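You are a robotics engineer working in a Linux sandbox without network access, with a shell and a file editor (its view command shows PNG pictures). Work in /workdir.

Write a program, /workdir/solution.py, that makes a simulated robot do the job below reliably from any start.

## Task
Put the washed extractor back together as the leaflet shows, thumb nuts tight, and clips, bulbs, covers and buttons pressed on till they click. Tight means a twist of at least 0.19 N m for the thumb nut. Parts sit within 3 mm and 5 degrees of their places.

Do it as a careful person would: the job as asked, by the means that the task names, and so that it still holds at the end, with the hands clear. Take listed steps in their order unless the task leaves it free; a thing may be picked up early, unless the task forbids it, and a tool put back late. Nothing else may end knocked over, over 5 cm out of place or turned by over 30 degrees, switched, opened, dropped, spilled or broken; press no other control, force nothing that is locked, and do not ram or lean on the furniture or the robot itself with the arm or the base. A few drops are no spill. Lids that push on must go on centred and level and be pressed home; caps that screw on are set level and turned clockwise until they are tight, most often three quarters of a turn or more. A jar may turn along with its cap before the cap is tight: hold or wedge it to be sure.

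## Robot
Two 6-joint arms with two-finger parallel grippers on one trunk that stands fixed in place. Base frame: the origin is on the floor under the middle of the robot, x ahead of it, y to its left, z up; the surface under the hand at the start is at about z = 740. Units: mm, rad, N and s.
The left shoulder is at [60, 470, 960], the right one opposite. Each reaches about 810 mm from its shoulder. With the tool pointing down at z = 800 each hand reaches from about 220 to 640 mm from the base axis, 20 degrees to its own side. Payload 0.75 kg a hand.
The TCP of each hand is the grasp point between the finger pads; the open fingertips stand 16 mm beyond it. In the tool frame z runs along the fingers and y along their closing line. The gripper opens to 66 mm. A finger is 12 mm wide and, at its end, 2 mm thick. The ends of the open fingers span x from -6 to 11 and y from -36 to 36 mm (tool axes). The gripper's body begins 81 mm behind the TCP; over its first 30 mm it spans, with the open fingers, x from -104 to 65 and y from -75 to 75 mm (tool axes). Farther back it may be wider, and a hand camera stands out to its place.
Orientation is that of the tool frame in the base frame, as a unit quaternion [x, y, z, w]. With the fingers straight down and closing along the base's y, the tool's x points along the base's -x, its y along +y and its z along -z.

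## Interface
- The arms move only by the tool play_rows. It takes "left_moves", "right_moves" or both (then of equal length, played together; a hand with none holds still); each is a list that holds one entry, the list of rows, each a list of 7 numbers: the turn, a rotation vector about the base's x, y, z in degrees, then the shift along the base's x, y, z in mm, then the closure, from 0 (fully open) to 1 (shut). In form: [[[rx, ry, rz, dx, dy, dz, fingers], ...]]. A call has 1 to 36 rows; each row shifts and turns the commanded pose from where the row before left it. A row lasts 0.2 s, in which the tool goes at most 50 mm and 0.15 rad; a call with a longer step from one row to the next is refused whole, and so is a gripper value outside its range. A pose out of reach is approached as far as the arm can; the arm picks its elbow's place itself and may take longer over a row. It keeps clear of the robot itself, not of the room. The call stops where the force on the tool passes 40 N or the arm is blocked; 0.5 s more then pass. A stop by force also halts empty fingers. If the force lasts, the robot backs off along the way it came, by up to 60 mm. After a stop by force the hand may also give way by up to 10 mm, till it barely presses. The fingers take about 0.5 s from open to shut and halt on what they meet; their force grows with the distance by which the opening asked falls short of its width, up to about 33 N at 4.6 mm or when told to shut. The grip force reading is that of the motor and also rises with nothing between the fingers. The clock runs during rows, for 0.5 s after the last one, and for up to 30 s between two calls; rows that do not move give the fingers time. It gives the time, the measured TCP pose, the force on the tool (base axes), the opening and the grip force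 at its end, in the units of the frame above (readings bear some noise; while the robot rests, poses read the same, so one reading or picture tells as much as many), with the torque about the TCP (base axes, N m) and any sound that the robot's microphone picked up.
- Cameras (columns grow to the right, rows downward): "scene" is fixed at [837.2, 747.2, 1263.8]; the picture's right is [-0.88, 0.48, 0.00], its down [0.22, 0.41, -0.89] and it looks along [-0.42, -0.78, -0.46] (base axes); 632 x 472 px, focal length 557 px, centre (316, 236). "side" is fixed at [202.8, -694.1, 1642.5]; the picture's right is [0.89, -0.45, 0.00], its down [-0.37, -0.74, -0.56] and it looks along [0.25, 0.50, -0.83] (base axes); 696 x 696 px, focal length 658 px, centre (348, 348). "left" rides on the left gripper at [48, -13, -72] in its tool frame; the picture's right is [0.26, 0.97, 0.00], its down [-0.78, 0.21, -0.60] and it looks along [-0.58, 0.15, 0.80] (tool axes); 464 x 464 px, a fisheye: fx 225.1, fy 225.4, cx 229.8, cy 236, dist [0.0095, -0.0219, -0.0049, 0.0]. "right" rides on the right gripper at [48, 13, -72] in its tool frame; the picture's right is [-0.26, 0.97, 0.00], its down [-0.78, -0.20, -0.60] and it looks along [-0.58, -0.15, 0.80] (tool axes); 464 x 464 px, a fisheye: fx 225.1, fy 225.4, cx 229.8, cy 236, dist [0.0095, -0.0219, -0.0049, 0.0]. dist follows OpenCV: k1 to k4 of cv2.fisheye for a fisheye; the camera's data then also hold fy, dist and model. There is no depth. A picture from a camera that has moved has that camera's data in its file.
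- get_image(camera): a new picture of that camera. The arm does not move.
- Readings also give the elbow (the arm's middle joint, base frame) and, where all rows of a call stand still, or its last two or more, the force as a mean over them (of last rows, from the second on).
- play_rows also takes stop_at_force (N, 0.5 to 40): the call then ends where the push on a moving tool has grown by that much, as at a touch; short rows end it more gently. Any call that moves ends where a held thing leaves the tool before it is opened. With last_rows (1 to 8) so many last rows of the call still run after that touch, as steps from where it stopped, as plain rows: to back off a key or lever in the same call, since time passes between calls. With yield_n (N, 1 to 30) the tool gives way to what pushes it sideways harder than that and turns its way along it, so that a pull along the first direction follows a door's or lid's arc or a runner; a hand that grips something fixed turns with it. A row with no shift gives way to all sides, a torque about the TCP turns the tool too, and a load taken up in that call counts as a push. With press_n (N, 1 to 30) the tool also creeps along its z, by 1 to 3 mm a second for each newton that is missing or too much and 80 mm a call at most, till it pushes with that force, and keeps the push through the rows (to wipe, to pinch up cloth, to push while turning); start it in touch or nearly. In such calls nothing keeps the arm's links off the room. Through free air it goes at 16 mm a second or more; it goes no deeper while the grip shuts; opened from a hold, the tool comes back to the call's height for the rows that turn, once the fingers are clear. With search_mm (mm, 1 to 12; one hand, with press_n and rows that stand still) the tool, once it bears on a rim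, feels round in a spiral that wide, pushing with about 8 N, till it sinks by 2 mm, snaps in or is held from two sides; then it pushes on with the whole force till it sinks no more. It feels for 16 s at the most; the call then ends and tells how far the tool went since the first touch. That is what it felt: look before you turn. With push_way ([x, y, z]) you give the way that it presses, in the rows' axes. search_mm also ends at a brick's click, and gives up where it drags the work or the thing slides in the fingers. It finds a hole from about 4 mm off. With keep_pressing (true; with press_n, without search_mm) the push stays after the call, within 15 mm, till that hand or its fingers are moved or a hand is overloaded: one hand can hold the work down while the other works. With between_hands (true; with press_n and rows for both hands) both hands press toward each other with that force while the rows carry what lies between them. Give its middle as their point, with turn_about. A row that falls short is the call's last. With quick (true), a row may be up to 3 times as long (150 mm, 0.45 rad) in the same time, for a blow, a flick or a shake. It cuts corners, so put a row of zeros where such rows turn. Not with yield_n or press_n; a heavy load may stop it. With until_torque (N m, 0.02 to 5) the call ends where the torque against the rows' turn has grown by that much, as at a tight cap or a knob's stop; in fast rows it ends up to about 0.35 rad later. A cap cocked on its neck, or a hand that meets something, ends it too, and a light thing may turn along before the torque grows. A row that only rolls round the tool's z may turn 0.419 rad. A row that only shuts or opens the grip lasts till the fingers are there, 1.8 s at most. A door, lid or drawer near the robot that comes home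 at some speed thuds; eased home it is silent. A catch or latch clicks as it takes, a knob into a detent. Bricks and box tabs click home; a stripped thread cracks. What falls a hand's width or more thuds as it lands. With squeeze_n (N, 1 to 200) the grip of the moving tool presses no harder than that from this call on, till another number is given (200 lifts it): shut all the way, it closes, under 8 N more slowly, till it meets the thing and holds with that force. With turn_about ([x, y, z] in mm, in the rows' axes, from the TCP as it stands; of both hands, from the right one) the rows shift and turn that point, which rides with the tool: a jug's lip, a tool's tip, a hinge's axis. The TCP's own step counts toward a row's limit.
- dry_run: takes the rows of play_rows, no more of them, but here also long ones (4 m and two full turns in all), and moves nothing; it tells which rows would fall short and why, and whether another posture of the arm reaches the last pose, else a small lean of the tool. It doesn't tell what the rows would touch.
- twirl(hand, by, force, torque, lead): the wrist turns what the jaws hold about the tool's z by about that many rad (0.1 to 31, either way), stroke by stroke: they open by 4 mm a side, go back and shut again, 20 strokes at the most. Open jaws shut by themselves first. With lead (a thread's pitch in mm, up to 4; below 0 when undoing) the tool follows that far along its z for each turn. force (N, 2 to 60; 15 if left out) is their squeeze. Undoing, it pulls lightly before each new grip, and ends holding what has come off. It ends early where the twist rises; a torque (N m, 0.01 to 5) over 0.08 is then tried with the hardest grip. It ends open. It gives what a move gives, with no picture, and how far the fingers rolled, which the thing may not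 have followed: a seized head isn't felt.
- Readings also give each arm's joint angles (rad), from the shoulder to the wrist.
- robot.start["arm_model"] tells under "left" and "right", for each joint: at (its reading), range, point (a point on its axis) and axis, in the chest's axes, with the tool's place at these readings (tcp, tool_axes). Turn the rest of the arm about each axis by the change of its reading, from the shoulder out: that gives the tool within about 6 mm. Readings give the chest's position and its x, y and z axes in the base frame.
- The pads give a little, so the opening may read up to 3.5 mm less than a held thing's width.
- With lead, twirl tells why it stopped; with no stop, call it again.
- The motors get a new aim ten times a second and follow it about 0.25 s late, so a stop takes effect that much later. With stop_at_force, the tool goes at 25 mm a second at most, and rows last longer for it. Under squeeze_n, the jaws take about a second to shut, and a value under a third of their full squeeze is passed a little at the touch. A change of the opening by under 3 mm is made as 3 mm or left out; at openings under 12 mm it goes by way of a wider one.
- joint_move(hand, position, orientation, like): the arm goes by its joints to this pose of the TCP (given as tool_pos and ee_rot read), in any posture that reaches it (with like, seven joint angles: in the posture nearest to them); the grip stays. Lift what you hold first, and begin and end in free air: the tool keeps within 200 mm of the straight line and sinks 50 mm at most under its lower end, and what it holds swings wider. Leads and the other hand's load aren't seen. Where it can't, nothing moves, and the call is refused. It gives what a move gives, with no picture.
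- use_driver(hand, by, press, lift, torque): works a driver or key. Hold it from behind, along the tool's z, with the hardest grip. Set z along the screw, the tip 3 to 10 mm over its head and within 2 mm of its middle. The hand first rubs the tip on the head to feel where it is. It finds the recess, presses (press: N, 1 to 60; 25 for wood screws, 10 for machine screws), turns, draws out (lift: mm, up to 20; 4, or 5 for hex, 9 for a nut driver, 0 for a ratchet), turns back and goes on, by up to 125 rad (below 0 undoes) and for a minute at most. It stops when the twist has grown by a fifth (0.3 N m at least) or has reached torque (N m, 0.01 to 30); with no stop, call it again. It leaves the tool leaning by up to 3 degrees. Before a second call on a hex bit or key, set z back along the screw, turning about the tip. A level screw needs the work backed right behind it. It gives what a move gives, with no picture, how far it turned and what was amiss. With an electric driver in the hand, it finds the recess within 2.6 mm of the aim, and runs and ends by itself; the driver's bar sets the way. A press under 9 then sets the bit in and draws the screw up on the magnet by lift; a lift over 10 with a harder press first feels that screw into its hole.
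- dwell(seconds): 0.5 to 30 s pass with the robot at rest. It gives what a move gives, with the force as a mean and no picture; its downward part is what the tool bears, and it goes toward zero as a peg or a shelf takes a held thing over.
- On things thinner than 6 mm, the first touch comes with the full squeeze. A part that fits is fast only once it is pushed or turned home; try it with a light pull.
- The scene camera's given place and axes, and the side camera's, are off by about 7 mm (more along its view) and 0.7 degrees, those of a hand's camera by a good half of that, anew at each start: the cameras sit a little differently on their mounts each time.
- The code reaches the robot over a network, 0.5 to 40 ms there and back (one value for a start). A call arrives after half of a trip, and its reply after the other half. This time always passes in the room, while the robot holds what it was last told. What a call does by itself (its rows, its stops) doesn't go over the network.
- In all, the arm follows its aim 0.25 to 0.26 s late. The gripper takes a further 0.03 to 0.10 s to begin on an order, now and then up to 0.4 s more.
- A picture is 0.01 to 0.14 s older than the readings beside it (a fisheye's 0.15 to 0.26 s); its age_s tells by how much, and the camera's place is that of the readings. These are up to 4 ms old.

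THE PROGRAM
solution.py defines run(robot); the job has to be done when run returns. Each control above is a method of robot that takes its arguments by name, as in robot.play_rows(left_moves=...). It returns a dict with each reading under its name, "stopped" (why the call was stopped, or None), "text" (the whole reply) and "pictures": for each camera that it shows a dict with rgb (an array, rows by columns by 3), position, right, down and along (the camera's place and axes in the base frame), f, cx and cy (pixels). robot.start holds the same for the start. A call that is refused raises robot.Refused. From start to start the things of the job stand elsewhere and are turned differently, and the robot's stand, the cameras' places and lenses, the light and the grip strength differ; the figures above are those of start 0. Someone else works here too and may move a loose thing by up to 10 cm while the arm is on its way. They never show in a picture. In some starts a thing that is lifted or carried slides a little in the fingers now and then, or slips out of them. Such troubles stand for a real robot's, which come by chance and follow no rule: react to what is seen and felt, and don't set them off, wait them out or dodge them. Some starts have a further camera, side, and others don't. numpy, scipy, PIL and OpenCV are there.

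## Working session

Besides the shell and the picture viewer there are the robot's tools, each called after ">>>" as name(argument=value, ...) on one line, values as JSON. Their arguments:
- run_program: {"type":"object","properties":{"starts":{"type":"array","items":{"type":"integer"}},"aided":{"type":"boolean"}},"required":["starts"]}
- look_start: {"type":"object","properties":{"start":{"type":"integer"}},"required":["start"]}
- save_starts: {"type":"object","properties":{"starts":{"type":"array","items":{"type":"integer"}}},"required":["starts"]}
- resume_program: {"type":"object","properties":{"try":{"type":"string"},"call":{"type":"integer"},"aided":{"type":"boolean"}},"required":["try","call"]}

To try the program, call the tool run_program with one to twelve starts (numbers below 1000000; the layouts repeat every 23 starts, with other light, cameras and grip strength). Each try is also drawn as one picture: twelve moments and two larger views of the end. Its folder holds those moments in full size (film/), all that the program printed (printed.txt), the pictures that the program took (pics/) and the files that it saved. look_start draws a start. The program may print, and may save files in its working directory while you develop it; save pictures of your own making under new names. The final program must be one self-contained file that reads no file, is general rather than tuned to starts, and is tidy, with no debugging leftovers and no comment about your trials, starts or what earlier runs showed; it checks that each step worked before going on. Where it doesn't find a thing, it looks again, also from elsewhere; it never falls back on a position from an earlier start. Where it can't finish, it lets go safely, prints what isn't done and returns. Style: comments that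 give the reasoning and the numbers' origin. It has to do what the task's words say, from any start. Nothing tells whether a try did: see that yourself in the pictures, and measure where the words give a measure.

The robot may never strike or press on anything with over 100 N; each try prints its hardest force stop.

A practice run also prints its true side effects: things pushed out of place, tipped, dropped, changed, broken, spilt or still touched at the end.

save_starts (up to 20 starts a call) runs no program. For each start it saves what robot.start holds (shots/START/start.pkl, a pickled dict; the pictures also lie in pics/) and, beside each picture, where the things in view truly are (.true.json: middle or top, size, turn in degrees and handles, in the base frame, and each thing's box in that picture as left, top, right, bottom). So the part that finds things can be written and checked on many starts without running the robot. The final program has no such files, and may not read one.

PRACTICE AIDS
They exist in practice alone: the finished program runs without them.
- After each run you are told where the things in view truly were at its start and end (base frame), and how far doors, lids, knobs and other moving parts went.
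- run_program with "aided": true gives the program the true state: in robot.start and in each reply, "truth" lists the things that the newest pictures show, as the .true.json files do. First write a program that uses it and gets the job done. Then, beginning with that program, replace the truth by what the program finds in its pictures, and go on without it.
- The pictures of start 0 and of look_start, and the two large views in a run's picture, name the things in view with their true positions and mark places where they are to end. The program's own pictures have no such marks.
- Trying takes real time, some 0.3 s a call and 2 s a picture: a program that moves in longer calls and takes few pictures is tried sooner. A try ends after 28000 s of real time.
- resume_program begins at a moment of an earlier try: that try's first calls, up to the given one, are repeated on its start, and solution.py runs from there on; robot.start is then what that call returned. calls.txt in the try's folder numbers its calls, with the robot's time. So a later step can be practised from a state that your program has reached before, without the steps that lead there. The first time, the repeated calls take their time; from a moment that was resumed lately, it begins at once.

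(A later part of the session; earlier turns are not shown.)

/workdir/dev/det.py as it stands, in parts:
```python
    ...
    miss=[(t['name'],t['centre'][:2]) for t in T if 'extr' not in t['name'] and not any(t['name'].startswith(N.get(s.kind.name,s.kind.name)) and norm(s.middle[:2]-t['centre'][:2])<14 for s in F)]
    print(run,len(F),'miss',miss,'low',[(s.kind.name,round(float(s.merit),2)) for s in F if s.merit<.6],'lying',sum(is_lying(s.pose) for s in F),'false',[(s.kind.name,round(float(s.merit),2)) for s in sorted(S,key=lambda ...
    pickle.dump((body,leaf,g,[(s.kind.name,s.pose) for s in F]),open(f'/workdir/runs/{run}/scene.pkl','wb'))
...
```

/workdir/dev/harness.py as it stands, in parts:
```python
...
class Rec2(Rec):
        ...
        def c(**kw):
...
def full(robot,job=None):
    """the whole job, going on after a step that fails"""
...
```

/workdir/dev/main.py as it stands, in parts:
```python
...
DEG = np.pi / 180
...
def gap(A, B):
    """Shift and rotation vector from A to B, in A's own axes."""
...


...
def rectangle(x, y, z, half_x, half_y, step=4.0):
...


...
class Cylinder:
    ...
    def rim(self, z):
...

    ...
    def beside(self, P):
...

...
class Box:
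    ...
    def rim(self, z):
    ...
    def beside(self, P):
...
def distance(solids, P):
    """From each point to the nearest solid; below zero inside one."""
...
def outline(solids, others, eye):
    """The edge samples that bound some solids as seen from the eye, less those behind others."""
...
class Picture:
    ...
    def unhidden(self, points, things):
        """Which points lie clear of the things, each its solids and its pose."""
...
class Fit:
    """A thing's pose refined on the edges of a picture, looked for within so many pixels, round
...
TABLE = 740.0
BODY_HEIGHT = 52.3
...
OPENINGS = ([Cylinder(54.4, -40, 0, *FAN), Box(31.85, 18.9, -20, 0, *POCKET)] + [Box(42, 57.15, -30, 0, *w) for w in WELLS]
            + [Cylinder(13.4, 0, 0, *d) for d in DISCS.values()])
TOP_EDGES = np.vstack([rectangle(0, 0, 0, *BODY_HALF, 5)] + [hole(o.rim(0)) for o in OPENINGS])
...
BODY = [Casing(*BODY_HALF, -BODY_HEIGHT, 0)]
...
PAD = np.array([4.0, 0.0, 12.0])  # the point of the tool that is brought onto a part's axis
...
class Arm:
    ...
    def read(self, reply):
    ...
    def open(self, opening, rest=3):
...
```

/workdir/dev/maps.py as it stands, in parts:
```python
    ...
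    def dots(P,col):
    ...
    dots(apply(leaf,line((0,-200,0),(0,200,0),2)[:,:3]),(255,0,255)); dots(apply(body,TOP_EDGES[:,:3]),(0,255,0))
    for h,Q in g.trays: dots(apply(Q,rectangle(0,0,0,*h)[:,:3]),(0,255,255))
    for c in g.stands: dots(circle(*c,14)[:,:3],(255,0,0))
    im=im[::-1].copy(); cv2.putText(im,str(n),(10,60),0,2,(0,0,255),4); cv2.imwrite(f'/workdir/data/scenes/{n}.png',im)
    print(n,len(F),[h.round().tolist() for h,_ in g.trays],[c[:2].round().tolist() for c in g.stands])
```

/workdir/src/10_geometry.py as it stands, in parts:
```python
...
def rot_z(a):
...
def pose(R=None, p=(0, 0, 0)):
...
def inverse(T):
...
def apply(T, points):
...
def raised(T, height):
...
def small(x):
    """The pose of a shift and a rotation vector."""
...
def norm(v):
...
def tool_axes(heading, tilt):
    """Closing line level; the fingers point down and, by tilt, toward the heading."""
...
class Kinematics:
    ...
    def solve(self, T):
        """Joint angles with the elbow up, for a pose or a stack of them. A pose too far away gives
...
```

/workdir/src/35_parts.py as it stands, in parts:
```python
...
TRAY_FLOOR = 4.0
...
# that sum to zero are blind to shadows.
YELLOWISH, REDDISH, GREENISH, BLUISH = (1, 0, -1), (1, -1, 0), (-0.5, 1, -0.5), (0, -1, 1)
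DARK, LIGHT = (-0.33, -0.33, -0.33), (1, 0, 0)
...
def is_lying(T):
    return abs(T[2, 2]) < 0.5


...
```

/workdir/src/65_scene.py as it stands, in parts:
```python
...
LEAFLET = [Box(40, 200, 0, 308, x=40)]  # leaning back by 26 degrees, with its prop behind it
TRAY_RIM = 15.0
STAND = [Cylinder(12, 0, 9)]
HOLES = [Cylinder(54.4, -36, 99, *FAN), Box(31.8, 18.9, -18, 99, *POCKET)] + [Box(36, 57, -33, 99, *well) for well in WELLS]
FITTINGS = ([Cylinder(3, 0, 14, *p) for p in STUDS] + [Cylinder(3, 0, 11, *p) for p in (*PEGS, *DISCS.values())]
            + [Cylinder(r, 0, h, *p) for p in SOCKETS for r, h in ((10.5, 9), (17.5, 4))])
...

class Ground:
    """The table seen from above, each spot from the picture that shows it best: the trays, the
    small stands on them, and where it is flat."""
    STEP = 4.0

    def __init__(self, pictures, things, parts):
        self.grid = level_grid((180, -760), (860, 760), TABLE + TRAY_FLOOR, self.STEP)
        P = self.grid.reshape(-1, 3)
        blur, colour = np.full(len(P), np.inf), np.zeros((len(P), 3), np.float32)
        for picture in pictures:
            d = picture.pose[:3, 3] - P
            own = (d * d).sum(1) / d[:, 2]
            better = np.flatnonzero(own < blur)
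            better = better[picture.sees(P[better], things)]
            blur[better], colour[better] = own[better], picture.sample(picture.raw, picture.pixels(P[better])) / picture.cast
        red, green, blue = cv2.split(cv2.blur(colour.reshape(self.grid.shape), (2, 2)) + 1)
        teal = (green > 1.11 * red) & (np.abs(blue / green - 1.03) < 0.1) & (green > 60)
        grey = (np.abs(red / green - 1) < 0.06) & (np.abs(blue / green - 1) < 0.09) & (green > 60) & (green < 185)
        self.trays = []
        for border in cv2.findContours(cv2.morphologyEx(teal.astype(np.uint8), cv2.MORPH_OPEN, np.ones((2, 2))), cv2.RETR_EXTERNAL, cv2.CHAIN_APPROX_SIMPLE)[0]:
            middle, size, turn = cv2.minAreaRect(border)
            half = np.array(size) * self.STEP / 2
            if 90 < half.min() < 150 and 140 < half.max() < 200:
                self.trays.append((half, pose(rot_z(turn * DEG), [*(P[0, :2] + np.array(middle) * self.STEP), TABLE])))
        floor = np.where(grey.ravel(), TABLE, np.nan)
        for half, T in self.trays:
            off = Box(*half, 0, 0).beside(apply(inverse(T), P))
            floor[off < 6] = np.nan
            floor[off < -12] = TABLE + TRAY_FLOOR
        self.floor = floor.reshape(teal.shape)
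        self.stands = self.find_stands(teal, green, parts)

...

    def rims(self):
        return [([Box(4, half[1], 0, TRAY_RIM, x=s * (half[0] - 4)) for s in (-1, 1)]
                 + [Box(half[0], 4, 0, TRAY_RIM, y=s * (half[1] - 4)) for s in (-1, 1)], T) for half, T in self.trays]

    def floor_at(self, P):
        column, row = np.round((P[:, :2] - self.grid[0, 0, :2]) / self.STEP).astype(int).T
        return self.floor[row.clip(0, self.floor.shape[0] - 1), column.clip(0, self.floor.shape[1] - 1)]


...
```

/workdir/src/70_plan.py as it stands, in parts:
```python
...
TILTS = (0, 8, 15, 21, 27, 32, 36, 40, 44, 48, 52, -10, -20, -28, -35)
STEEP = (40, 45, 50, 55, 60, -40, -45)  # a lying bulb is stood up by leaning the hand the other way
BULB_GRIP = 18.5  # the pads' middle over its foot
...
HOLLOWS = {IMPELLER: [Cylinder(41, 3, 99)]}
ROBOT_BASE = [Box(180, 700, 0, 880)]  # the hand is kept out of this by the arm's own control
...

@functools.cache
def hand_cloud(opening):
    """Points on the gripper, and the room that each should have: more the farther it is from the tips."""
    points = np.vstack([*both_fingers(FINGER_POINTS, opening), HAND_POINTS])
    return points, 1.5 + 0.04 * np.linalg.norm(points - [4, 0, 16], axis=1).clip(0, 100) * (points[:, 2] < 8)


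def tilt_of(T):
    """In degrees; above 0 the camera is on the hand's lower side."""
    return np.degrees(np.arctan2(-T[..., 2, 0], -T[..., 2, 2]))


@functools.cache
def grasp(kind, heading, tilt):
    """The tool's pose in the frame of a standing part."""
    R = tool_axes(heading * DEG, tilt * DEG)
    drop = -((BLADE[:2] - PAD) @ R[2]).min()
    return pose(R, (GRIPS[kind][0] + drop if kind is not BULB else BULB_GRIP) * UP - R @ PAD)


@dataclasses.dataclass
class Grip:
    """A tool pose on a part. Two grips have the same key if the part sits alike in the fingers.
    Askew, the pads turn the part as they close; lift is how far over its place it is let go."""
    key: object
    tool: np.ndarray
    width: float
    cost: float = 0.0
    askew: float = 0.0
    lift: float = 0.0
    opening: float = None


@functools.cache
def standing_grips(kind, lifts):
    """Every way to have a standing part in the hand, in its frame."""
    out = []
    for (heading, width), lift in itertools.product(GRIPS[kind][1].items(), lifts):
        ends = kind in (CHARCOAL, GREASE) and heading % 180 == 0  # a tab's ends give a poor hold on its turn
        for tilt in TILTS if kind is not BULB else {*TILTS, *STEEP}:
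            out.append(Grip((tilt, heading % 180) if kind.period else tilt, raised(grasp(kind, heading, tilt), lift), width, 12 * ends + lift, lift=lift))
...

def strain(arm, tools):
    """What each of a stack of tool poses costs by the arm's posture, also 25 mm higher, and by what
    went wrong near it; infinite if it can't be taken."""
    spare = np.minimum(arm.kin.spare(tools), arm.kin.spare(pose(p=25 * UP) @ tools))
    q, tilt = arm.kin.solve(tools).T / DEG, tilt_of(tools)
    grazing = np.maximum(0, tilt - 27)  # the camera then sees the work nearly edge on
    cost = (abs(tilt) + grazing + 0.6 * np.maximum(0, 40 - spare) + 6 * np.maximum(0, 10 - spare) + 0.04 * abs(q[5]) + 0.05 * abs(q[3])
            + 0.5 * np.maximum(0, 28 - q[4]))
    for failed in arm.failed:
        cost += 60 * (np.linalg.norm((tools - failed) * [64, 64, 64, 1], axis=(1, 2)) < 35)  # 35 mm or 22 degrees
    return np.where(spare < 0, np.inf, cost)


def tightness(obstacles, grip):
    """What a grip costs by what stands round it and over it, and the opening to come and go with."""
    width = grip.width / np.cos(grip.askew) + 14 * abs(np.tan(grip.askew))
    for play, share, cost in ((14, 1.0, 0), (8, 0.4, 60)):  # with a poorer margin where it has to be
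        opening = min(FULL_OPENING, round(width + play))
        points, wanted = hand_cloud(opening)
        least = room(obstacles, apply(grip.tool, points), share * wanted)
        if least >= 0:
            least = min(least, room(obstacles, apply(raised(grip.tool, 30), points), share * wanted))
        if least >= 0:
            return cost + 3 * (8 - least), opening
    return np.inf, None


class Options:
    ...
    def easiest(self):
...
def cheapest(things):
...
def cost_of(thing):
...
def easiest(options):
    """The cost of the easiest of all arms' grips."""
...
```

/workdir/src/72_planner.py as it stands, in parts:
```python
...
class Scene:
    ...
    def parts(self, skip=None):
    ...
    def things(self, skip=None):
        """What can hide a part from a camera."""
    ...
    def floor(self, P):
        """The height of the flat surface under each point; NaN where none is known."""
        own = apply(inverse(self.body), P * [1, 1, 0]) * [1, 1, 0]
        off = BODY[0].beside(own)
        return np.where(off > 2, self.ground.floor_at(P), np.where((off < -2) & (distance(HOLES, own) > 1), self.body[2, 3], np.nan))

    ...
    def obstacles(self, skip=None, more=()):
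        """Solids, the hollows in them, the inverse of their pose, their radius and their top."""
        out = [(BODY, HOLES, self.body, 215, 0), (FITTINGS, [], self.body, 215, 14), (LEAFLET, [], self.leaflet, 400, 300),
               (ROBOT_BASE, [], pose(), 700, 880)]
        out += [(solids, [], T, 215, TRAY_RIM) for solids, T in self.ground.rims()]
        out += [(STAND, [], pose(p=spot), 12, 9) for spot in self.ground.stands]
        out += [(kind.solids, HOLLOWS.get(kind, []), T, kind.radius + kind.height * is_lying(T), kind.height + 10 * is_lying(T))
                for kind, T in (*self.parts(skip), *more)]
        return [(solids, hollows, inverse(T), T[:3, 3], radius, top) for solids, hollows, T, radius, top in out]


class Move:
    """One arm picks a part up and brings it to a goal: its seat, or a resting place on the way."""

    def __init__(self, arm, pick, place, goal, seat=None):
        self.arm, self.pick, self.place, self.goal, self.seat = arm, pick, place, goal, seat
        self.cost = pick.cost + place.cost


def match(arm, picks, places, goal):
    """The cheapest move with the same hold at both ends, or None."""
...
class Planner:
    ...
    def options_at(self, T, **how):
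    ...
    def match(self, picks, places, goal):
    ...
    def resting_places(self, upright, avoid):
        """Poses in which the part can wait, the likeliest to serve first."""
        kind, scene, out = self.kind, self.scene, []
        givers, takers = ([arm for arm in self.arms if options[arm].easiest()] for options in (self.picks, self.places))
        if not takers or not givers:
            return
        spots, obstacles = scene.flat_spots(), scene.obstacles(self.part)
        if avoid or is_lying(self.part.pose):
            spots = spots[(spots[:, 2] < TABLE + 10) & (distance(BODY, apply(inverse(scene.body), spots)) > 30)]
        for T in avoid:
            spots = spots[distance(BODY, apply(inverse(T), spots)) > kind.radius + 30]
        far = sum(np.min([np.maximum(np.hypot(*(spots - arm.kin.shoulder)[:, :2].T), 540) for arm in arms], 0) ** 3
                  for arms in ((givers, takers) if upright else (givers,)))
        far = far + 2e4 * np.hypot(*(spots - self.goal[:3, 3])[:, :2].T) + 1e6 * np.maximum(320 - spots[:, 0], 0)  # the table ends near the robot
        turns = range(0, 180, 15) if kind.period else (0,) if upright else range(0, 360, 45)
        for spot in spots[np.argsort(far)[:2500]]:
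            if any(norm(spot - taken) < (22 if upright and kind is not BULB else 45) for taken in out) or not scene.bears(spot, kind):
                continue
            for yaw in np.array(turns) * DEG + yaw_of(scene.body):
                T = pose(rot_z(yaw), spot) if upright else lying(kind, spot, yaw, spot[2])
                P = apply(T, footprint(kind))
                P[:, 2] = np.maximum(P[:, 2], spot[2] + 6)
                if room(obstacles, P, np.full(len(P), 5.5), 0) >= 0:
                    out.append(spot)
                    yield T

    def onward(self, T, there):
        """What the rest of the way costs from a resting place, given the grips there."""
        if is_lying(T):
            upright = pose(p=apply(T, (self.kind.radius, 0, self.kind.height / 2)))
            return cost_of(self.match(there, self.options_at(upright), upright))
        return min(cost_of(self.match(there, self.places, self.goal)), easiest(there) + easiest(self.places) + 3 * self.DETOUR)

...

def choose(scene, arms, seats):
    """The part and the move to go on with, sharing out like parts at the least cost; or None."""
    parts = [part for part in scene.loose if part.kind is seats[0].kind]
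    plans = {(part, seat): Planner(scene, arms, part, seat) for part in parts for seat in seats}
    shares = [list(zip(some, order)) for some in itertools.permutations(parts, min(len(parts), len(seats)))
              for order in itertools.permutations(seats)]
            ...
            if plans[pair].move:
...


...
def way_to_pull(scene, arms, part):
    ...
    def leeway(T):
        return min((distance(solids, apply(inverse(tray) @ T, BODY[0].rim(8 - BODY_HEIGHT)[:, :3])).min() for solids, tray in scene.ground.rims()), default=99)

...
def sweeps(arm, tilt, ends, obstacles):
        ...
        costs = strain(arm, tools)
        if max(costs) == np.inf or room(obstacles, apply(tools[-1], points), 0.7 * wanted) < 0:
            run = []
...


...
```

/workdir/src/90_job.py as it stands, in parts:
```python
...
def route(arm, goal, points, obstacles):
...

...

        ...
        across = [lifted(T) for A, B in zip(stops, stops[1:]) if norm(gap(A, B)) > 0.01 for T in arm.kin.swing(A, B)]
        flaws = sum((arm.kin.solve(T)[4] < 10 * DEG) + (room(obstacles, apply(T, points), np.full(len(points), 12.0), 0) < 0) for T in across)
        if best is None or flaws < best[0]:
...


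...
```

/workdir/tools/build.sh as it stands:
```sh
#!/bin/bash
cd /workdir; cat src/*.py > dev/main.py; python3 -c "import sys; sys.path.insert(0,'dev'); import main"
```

```bash
cd /workdir; python3 - <<'E'
p='/workdir/src/65_scene.py'; s=open(p).read()
s=s.replace("TRAY_RIM = 15.0\n","""TRAY = Box(173, 118, 0, 14, corner=10)
TRAY_HOLLOW = Box(170, 115, 0, 99, corner=7)
""")
s=s.replace('''            half = np.array(size) * self.STEP / 2
            if 90 < half.min() < 150 and 140 < half.max() < 200:
                self.trays.append((half, pose(rot_z(turn * DEG), [*(P[0, :2] + np.array(middle) * self.STEP), TABLE])))
''','''            if np.all(np.abs(np.sort(size)[::-1] * self.STEP / 2 - TRAY.half) < 30):
                guess = pose(rot_z((turn + 90 * (size[0] < size[1])) * DEG), [*(P[0, :2] + np.array(middle) * self.STEP), TABLE])
                self.trays.append(fit_tray(pictures, guess, things))
''')
s=s.replace('''        for half, T in self.trays:
            off = Box(*half, 0, 0).beside(apply(inverse(T), P))
            floor[off < 6] = np.nan
            floor[off < -12] = TABLE + TRAY_FLOOR''','''        for T in self.trays:
            off = TRAY.beside(apply(inverse(T), P))
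            floor[off < 8] = np.nan
            floor[off < -8] = TABLE + TRAY_FLOOR''')
a=s.index('    def rims(self)'); b=s.index('    def floor_at(')
s=s[:a]+s[b:]
s=s.replace('''class Ground:''','''def fit_tray(pictures, guess, things):
    """The mean of its poses in the pictures taken over it, each weighed by what it tells."""
    information, pull = np.eye(6), np.zeros(6)
    for picture in pictures:
        if norm(picture.pose[:2, 3] - guess[:2, 3]) < 250:
            E = outline([TRAY], [], apply(inverse(guess), picture.pose[:3, 3]))
            edges = [(E[picture.unhidden(apply(guess, E[:, :3]), things)], TEAL)]
            fit = Fit(picture, guess, lambda T: edges, (12, 8, 5, 3, 2), guess, [10, 10, 1.5, 0.3 * DEG, 0.3 * DEG, 3 * DEG])
            if fit.support > 0.6:
                information, pull = information + fit.information, pull + fit.information @ gap(guess, fit.pose)
    return guess @ small(np.linalg.solve(information, pull) * [1, 1, 0, 0, 0, 1])


class Ground:''')
open(p,'w').write(s)
p='/workdir/src/35_parts.py'; s=open(p).read()
s=s.replace("YELLOWISH, REDDISH, GREENISH, BLUISH = (1, 0, -1), (1, -1, 0), (-0.5, 1, -0.5), (0, -1, 1)","YELLOWISH, REDDISH, GREENISH, BLUISH, TEAL = (1, 0, -1), (1, -1, 0), (-0.5, 1, -0.5), (0, -1, 1), (-1, 0.5, 0.5)")
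open(p,'w').write(s)

p='/workdir/src/70_plan.py'; s=open(p).read()
a=s.index('@functools.cache\ndef lying_grips'); b=s.index('def strain(')
s=s[:a]+'''@functools.cache
def lying_grips(kind, picking):
    """Every way to have a lying part in the hand, in a level frame at its foot with x toward its
    top. Only a square hold by its sides serves to stand it up; any other can bring it nearer."""
    def grip(key, heading, tilt, along, width, askew):
        R = tool_axes((heading + askew) * DEG, tilt * DEG)
        return Grip(key, pose(R, (along, 0, 0) - R @ PAD), width, 1.5 * abs(askew) + 15 * (width > 2 * kind.radius), askew * DEG)

    out = []
    for askew in (0, 15, -15, 30, -30, 45, -45) if picking else (0,):
        for heading, tilt in itertools.product((0, 180), TILTS):
            out.append(grip((tilt, heading), heading, tilt, BULB_GRIP, 2 * kind.radius, askew))
            out += [grip((tilt, heading + 90), heading + 90, tilt, kind.height / 2, kind.height, askew)] * (abs(askew) < 20)
        out += [grip(key, 180 * (key < 0), key - 90 * np.sign(key), BULB_GRIP, 2 * kind.radius, askew) for key in STEEP if abs(askew) < 20]
    return out


class Obstacles:
    """Things for the hand to keep clear of: each its solids, the hollows in them and its pose."""

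    def __init__(self, things):
        self.things = [(solids, hollows, inverse(T)) for solids, hollows, T in things]
        corners = [apply(T, bounds(tuple(solids))) for solids, _, T in things]
        self.low, self.high = np.array([c.min(0) for c in corners]), np.array([c.max(0) for c in corners])

    def room(self, P, wanted, cap=0.0):
        """How much more room than wanted the tightest of the points has, up to a cap; any value
        below zero if it has less."""
        wanted, columns = np.broadcast_to(wanted, len(P)), np.ascontiguousarray(P.T)
        least = min(cap, 3 * (columns[2] - TABLE - wanted).min() + 2)
        low, high = self.low - wanted.max() - cap, self.high + wanted.max() + cap
        for i in np.flatnonzero(((low < columns.max(1)) & (high > columns.min(1))).all(1)):
            near = ((columns > low[i, :, None]) & (columns < high[i, :, None])).all(0)
            if least >= 0 and near.any():
                solids, hollows, back = self.things[i]
                inside = apply(back, P[near])
                d = distance(solids, inside)
                least = min(least, ((np.maximum(d, -distance(hollows, inside)) if hollows else d) - wanted[near]).min())
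        return least


@functools.cache
def bounds(solids):
    """The corners of a box round some solids."""
    P = np.vstack([s.rim(z)[:, :3] for s in solids for z in (s.low, s.high)])
    return np.array(list(itertools.product(*zip(P.min(0), P.max(0)))))


'''+s[b:]
s=s.replace("least = room(obstacles, apply(grip.tool, points), share * wanted)","least = obstacles.room(apply(grip.tool, points), share * wanted, 8)")
s=s.replace("least = min(least, room(obstacles, apply(raised(grip.tool, 30), points), share * wanted))","least = obstacles.room(apply(raised(grip.tool, 30), points), share * wanted, least)")
open(p,'w').write(s)

p='/workdir/src/72_planner.py'; s=open(p).read()
a=s.index('        """Solids, the hollows in them, the inverse'); b=s.index('class Move:')
s=s[:a]+'''        return Obstacles([(BODY, HOLES, self.body), (FITTINGS, [], self.body), (LEAFLET, [], self.leaflet), (ROBOT_BASE, [], pose())]
                         + [([TRAY], [TRAY_HOLLOW], T) for T in self.ground.trays] + [(STAND, [], pose(p=spot)) for spot in self.ground.stands]
                         + [(kind.solids, HOLLOWS.get(kind, []), T) for kind, T in (*self.parts(skip), *more)])


'''+s[b:]
s=s.replace("(distance(HOLES, own) > 1)","(distance(OPENINGS, own) > 1)")
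s=s.replace("room(obstacles, P, np.full(len(P), 5.5), 0) >= 0","obstacles.room(P, 5.5) >= 0")
s=s.replace("room(obstacles, apply(tools[-1], points), 0.7 * wanted) < 0","obstacles.room(apply(tools[-1], points), 0.7 * wanted) < 0")
s=s.replace("distance(solids, apply(inverse(tray) @ T, BODY[0].rim(8 - BODY_HEIGHT)[:, :3])).min() for solids, tray in scene.ground.rims())","TRAY.beside(apply(inverse(tray) @ T, TOP_EDGES[:, :3])).min() for tray in scene.ground.trays)")
a=s.index('    def onward('); b=s.index('def choose(')
s=s[:a]+'''    def onward(self, T, there, anywhere):
        """What the rest of the way costs from a resting place, given the grips there."""
        if is_lying(T):
            upright = pose(p=apply(T, (self.kind.radius, 0, self.kind.height / 2)))
            return cost_of(self.match(there, self.options_at(upright), upright)) + 2 * self.DETOUR
        further = easiest(there) + easiest(self.places) + 2 * self.DETOUR if anywhere else np.inf
        return min(cost_of(self.match(there, self.places, self.goal)), further)

    def relayed(self, avoid=()):
        """The move to the best resting place, which keeps clear of the body at some poses; or None.
        Unless the part is stood up or put out of the way, one more move has to bring it home."""
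        best, lies = None, is_lying(self.part.pose)
        can_stand = not lies or any(picks.best(key) for picks in self.picks.values() for key in STEEP if key in picks.bound)
        for upright in [True] * can_stand + [False] * lies:
            served = 0
            for T in itertools.islice(self.resting_places(upright, avoid), 200):
                there = self.options_at(T)
                onward = self.onward(T, there, lies or avoid)
                first = onward < np.inf and self.match(self.picks, there, T)
                if first:
                    first.cost += onward + self.DETOUR
                    best, served = cheapest([best, first]), served + 1
                    if served > 15:
                        break
        return best


'''+s[b:]
open(p,'w').write(s)
p='/workdir/src/90_job.py'; s=open(p).read()
s=s.replace("(room(obstacles, apply(T, points), np.full(len(points), 12.0), 0) < 0)","(obstacles.room(apply(T, points), 12) < 0)")
open(p,'w').write(s)
p='/workdir/dev/maps.py'; s=open(p).read()
s=s.replace("for h,Q in g.trays: dots(apply(Q,rectangle(0,0,0,*h)[:,:3]),(0,255,255))","for Q in g.trays: dots(apply(Q,TRAY.rim(0)[:,:3]),(0,255,255))").replace("[h.round().tolist() for h,_ in g.trays]","len(g.trays)").replace("[c[:2].round().tolist() for c in g.stands])","len(g.stands),end='; ')")
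open(p,'w').write(s)
E
tools/build.sh; (python3 dev/maps.py 007_start{0..11} > /tmp/a.txt 2>&1 &  python3 dev/maps.py 014_start{12..22} > /tmp/b.txt 2>&1; wait); cat /tmp/a.txt /tmp/b.txt | tail; (timeout 400 python3 dev/plan.py {0..11} > /tmp/a.txt 2>&1 & timeout 400 python3 dev/plan.py {12..22} > /tmp/b.txt 2>&1; wait); cat /tmp/a.txt /tmp/b.txt | tail -30
```

```text
0 19 2 1; 1 19 2 2; 2 19 2 2; 3 19 2 1; 4 19 2 2; 5 19 2 2; 6 19 2 1; 7 19 2 1; 8 19 2 2; 9 19 2 2; 10 19 2 2; 11 19 2 2; 12 19 2 2; 13 19 2 2; 14 19 2 2; 15 19 2 1; 16 19 2 2; 17 19 2 2; 18 19 2 2; 19 19 2 2; 20 19 2 2; 21 19 2 1; 22 19 2 2;     kind=seats[0].kind; c=choose(sc,arms,seats); k+=1
                          ~~~~~~^^^^^^^^^^^^^^^
  File "/workdir/dev/main.py", line 1562, in choose
    if plans[pair].move:
       ^^^^^^^^^^^^^^^^
    val = self.func(instance)
  File "/workdir/dev/main.py", line 1499, in move
    return self.direct if cost_of(self.direct) <= self.estimate else cheapest([self.direct, self.relayed()])
                                                                                            ~~~~~~~~~~~~^^
  File "/workdir/dev/main.py", line 1540, in relayed
    for upright in [True] * can_stand + [False] * lies:
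                                        ~~~~~~~~^~~~~~
TypeError: can't multiply sequence by non-int of type 'numpy.bool'
Traceback (most recent call last):
  File "/workdir/dev/plan.py", line 16, in <module>
    kind=seats[0].kind; c=choose(sc,arms,seats); k+=1
                          ~~~~~~^^^^^^^^^^^^^^^
  File "/workdir/dev/main.py", line 1562, in choose
    if plans[pair].move:
       ^^^^^^^^^^^^^^^^
  File "/workdir/dev/main.py", line 1499, in move
    return self.direct if cost_of(self.direct) <= self.estimate else cheapest([self.direct, self.relayed()])
                                                                                            ~~~~~~~~~~~~^^
  File "/workdir/dev/main.py", line 1540, in relayed
    for upright in [True] * can_stand + [False] * lies:
                                        ~~~~~~~~^~~~~~
TypeError: can't multiply sequence by non-int of type 'numpy.bool'
```

```bash
cd /workdir; sed -i 's/    return abs(T\[2, 2\]) < 0.5/    return bool(abs(T[2, 2]) < 0.5)/' src/35_parts.py; sed -i 's/ \* (abs(askew) < 20)$/ if abs(askew) < 20 else []/' src/70_plan.py; tools/build.sh; (timeout 400 python3 dev/plan.py {0..11} > /tmp/a.txt 2>&1 & timeout 400 python3 dev/plan.py {12..22} > /tmp/b.txt 2>&1; wait); cat /tmp/a.txt /tmp/b.txt | tail -30
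```

```text
0 6s 26: grea l-35 | bulb r0>L | bulb r45/-45> | bulb l-30/60>
1 4s 23: thum r-35 | bulb r15>L | bulb r45/-45> | bulb l-20>L | bulb l45/-45>
2 4s 23: impe l36^16!136!!288 | thum r-35 | bulb r45/-45> | bulb l-30/60!127>
3 4s 23: impe l-35^16!117 | bulb r-40/50> | bulb l45/-45>
4 6s 24: thum l-35 | bulb r0>L | bulb r45/-45> | PULL[-92, 0] l21 | aside red  l0 | bulb l44~-15!121>L | bulb l45/-45> | BACK l21
5 5s 23: impe l-35^16!117 | bulb r45/-45~-15!112> | bulb l-10>L | bulb l45/-45> | grea l-35
6 5s 24: thum l-35 | bulb l44~30!151>L | bulb l45/-45> | PULL[-72, 8] l21 | aside gree l0 | bulb r36>L | bulb r45/-45> | BACK l21
7 7s 29: bulb r-30/60~-15> | bulb l-40/50>
8 6s 25: char r-35^10!!172 | grea r-35 | bulb r-40/50> | bulb l-40/50> | lamp r-28!124
9 9s 21: impel FAIL[[408, 252]] | charc FAIL[[626, 254]] | greas FAIL[[627, 139]] | bulb r-40/50~-15> | bulb l45/-45>
10 4s 23: thum r36 | bulb l45/-45> | bulb r45/-45>
11 5s 22: guar r-35 | bulb l-35/55~-15> | bulb r-35/55~-15>
12 5s 22: guar r-35 | thum l40 | clip r40!111 | bulb l45/-45~-15!120> | bulb r0~-30>L | bulb r45/-45> | PULL[-92, 0] l32 | gree l-35 | BACK l32
13 6s 27: thum l-35 | bulb r0>L | bulb r45/-45> | PULL[-82, 9] l21 | aside red  l0 | aside gree l0 | bulb l27>L | bulb l45/-45> | BACK l21
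14 7s 25: impe l-35^16!117!!298 | bulb l0>L | bulb l45/-45> | PULL[-57, -25] r8 | bulb r27>L | bulb r45/-45> | BACK r8
15 4s 23: bulb l-30/60~15> | PULL[-51, 11] r15 | aside lamp l0 | bulb r-35>L | bulb r45/-45> | BACK r15
16 3s 21: guar r-35 | thum r44 | bulb l-30/60~15> | bulb r45/-45>
17 7s 29: char r-35 | grea r-35 | bulb l45/-45> | bulb r-28~-15>L | bulb r45/-45>
18 5s 24: bulb l-30/60> | bulb r-30/60~-15>
19 8s 26: char l40^20!!198 | grea l40 | bulb r0>L | bulb r45/-45> | bulb r-30/60> | PULL[-72, 0] r0 | gree r44 | BACK r0
20 5s 25: thum r-35 | bulb r0>L | bulb r45/-45> | bulb l45/-45>
21 5s 24: bulb r45/-45> | bulb l45/-45>
22 12s 26: impe l36!136!!190>B | char r-35^20 | greas FAIL[[673, 133]] | bulb l45/-45> | PULL[-82, 9] r15 | aside lamp r0 | aside gree r0 | bulb r45/-45> | grea r36 | BACK r15
```

```bash
cd /workdir && ls && wc -l src/*.py
```

```text
data
dev
pics
runs
shots
solution.py
src
start0
tools
v
   201 src/10_geometry.py
   254 src/20_picture.py
    90 src/30_body.py
   234 src/35_parts.py
   222 src/40_arm.py
    72 src/60_survey.py
   117 src/65_scene.py
   205 src/70_plan.py
   246 src/72_planner.py
    31 src/75_steps.py
   250 src/80_carry.py
   170 src/90_job.py
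  2092 total
```

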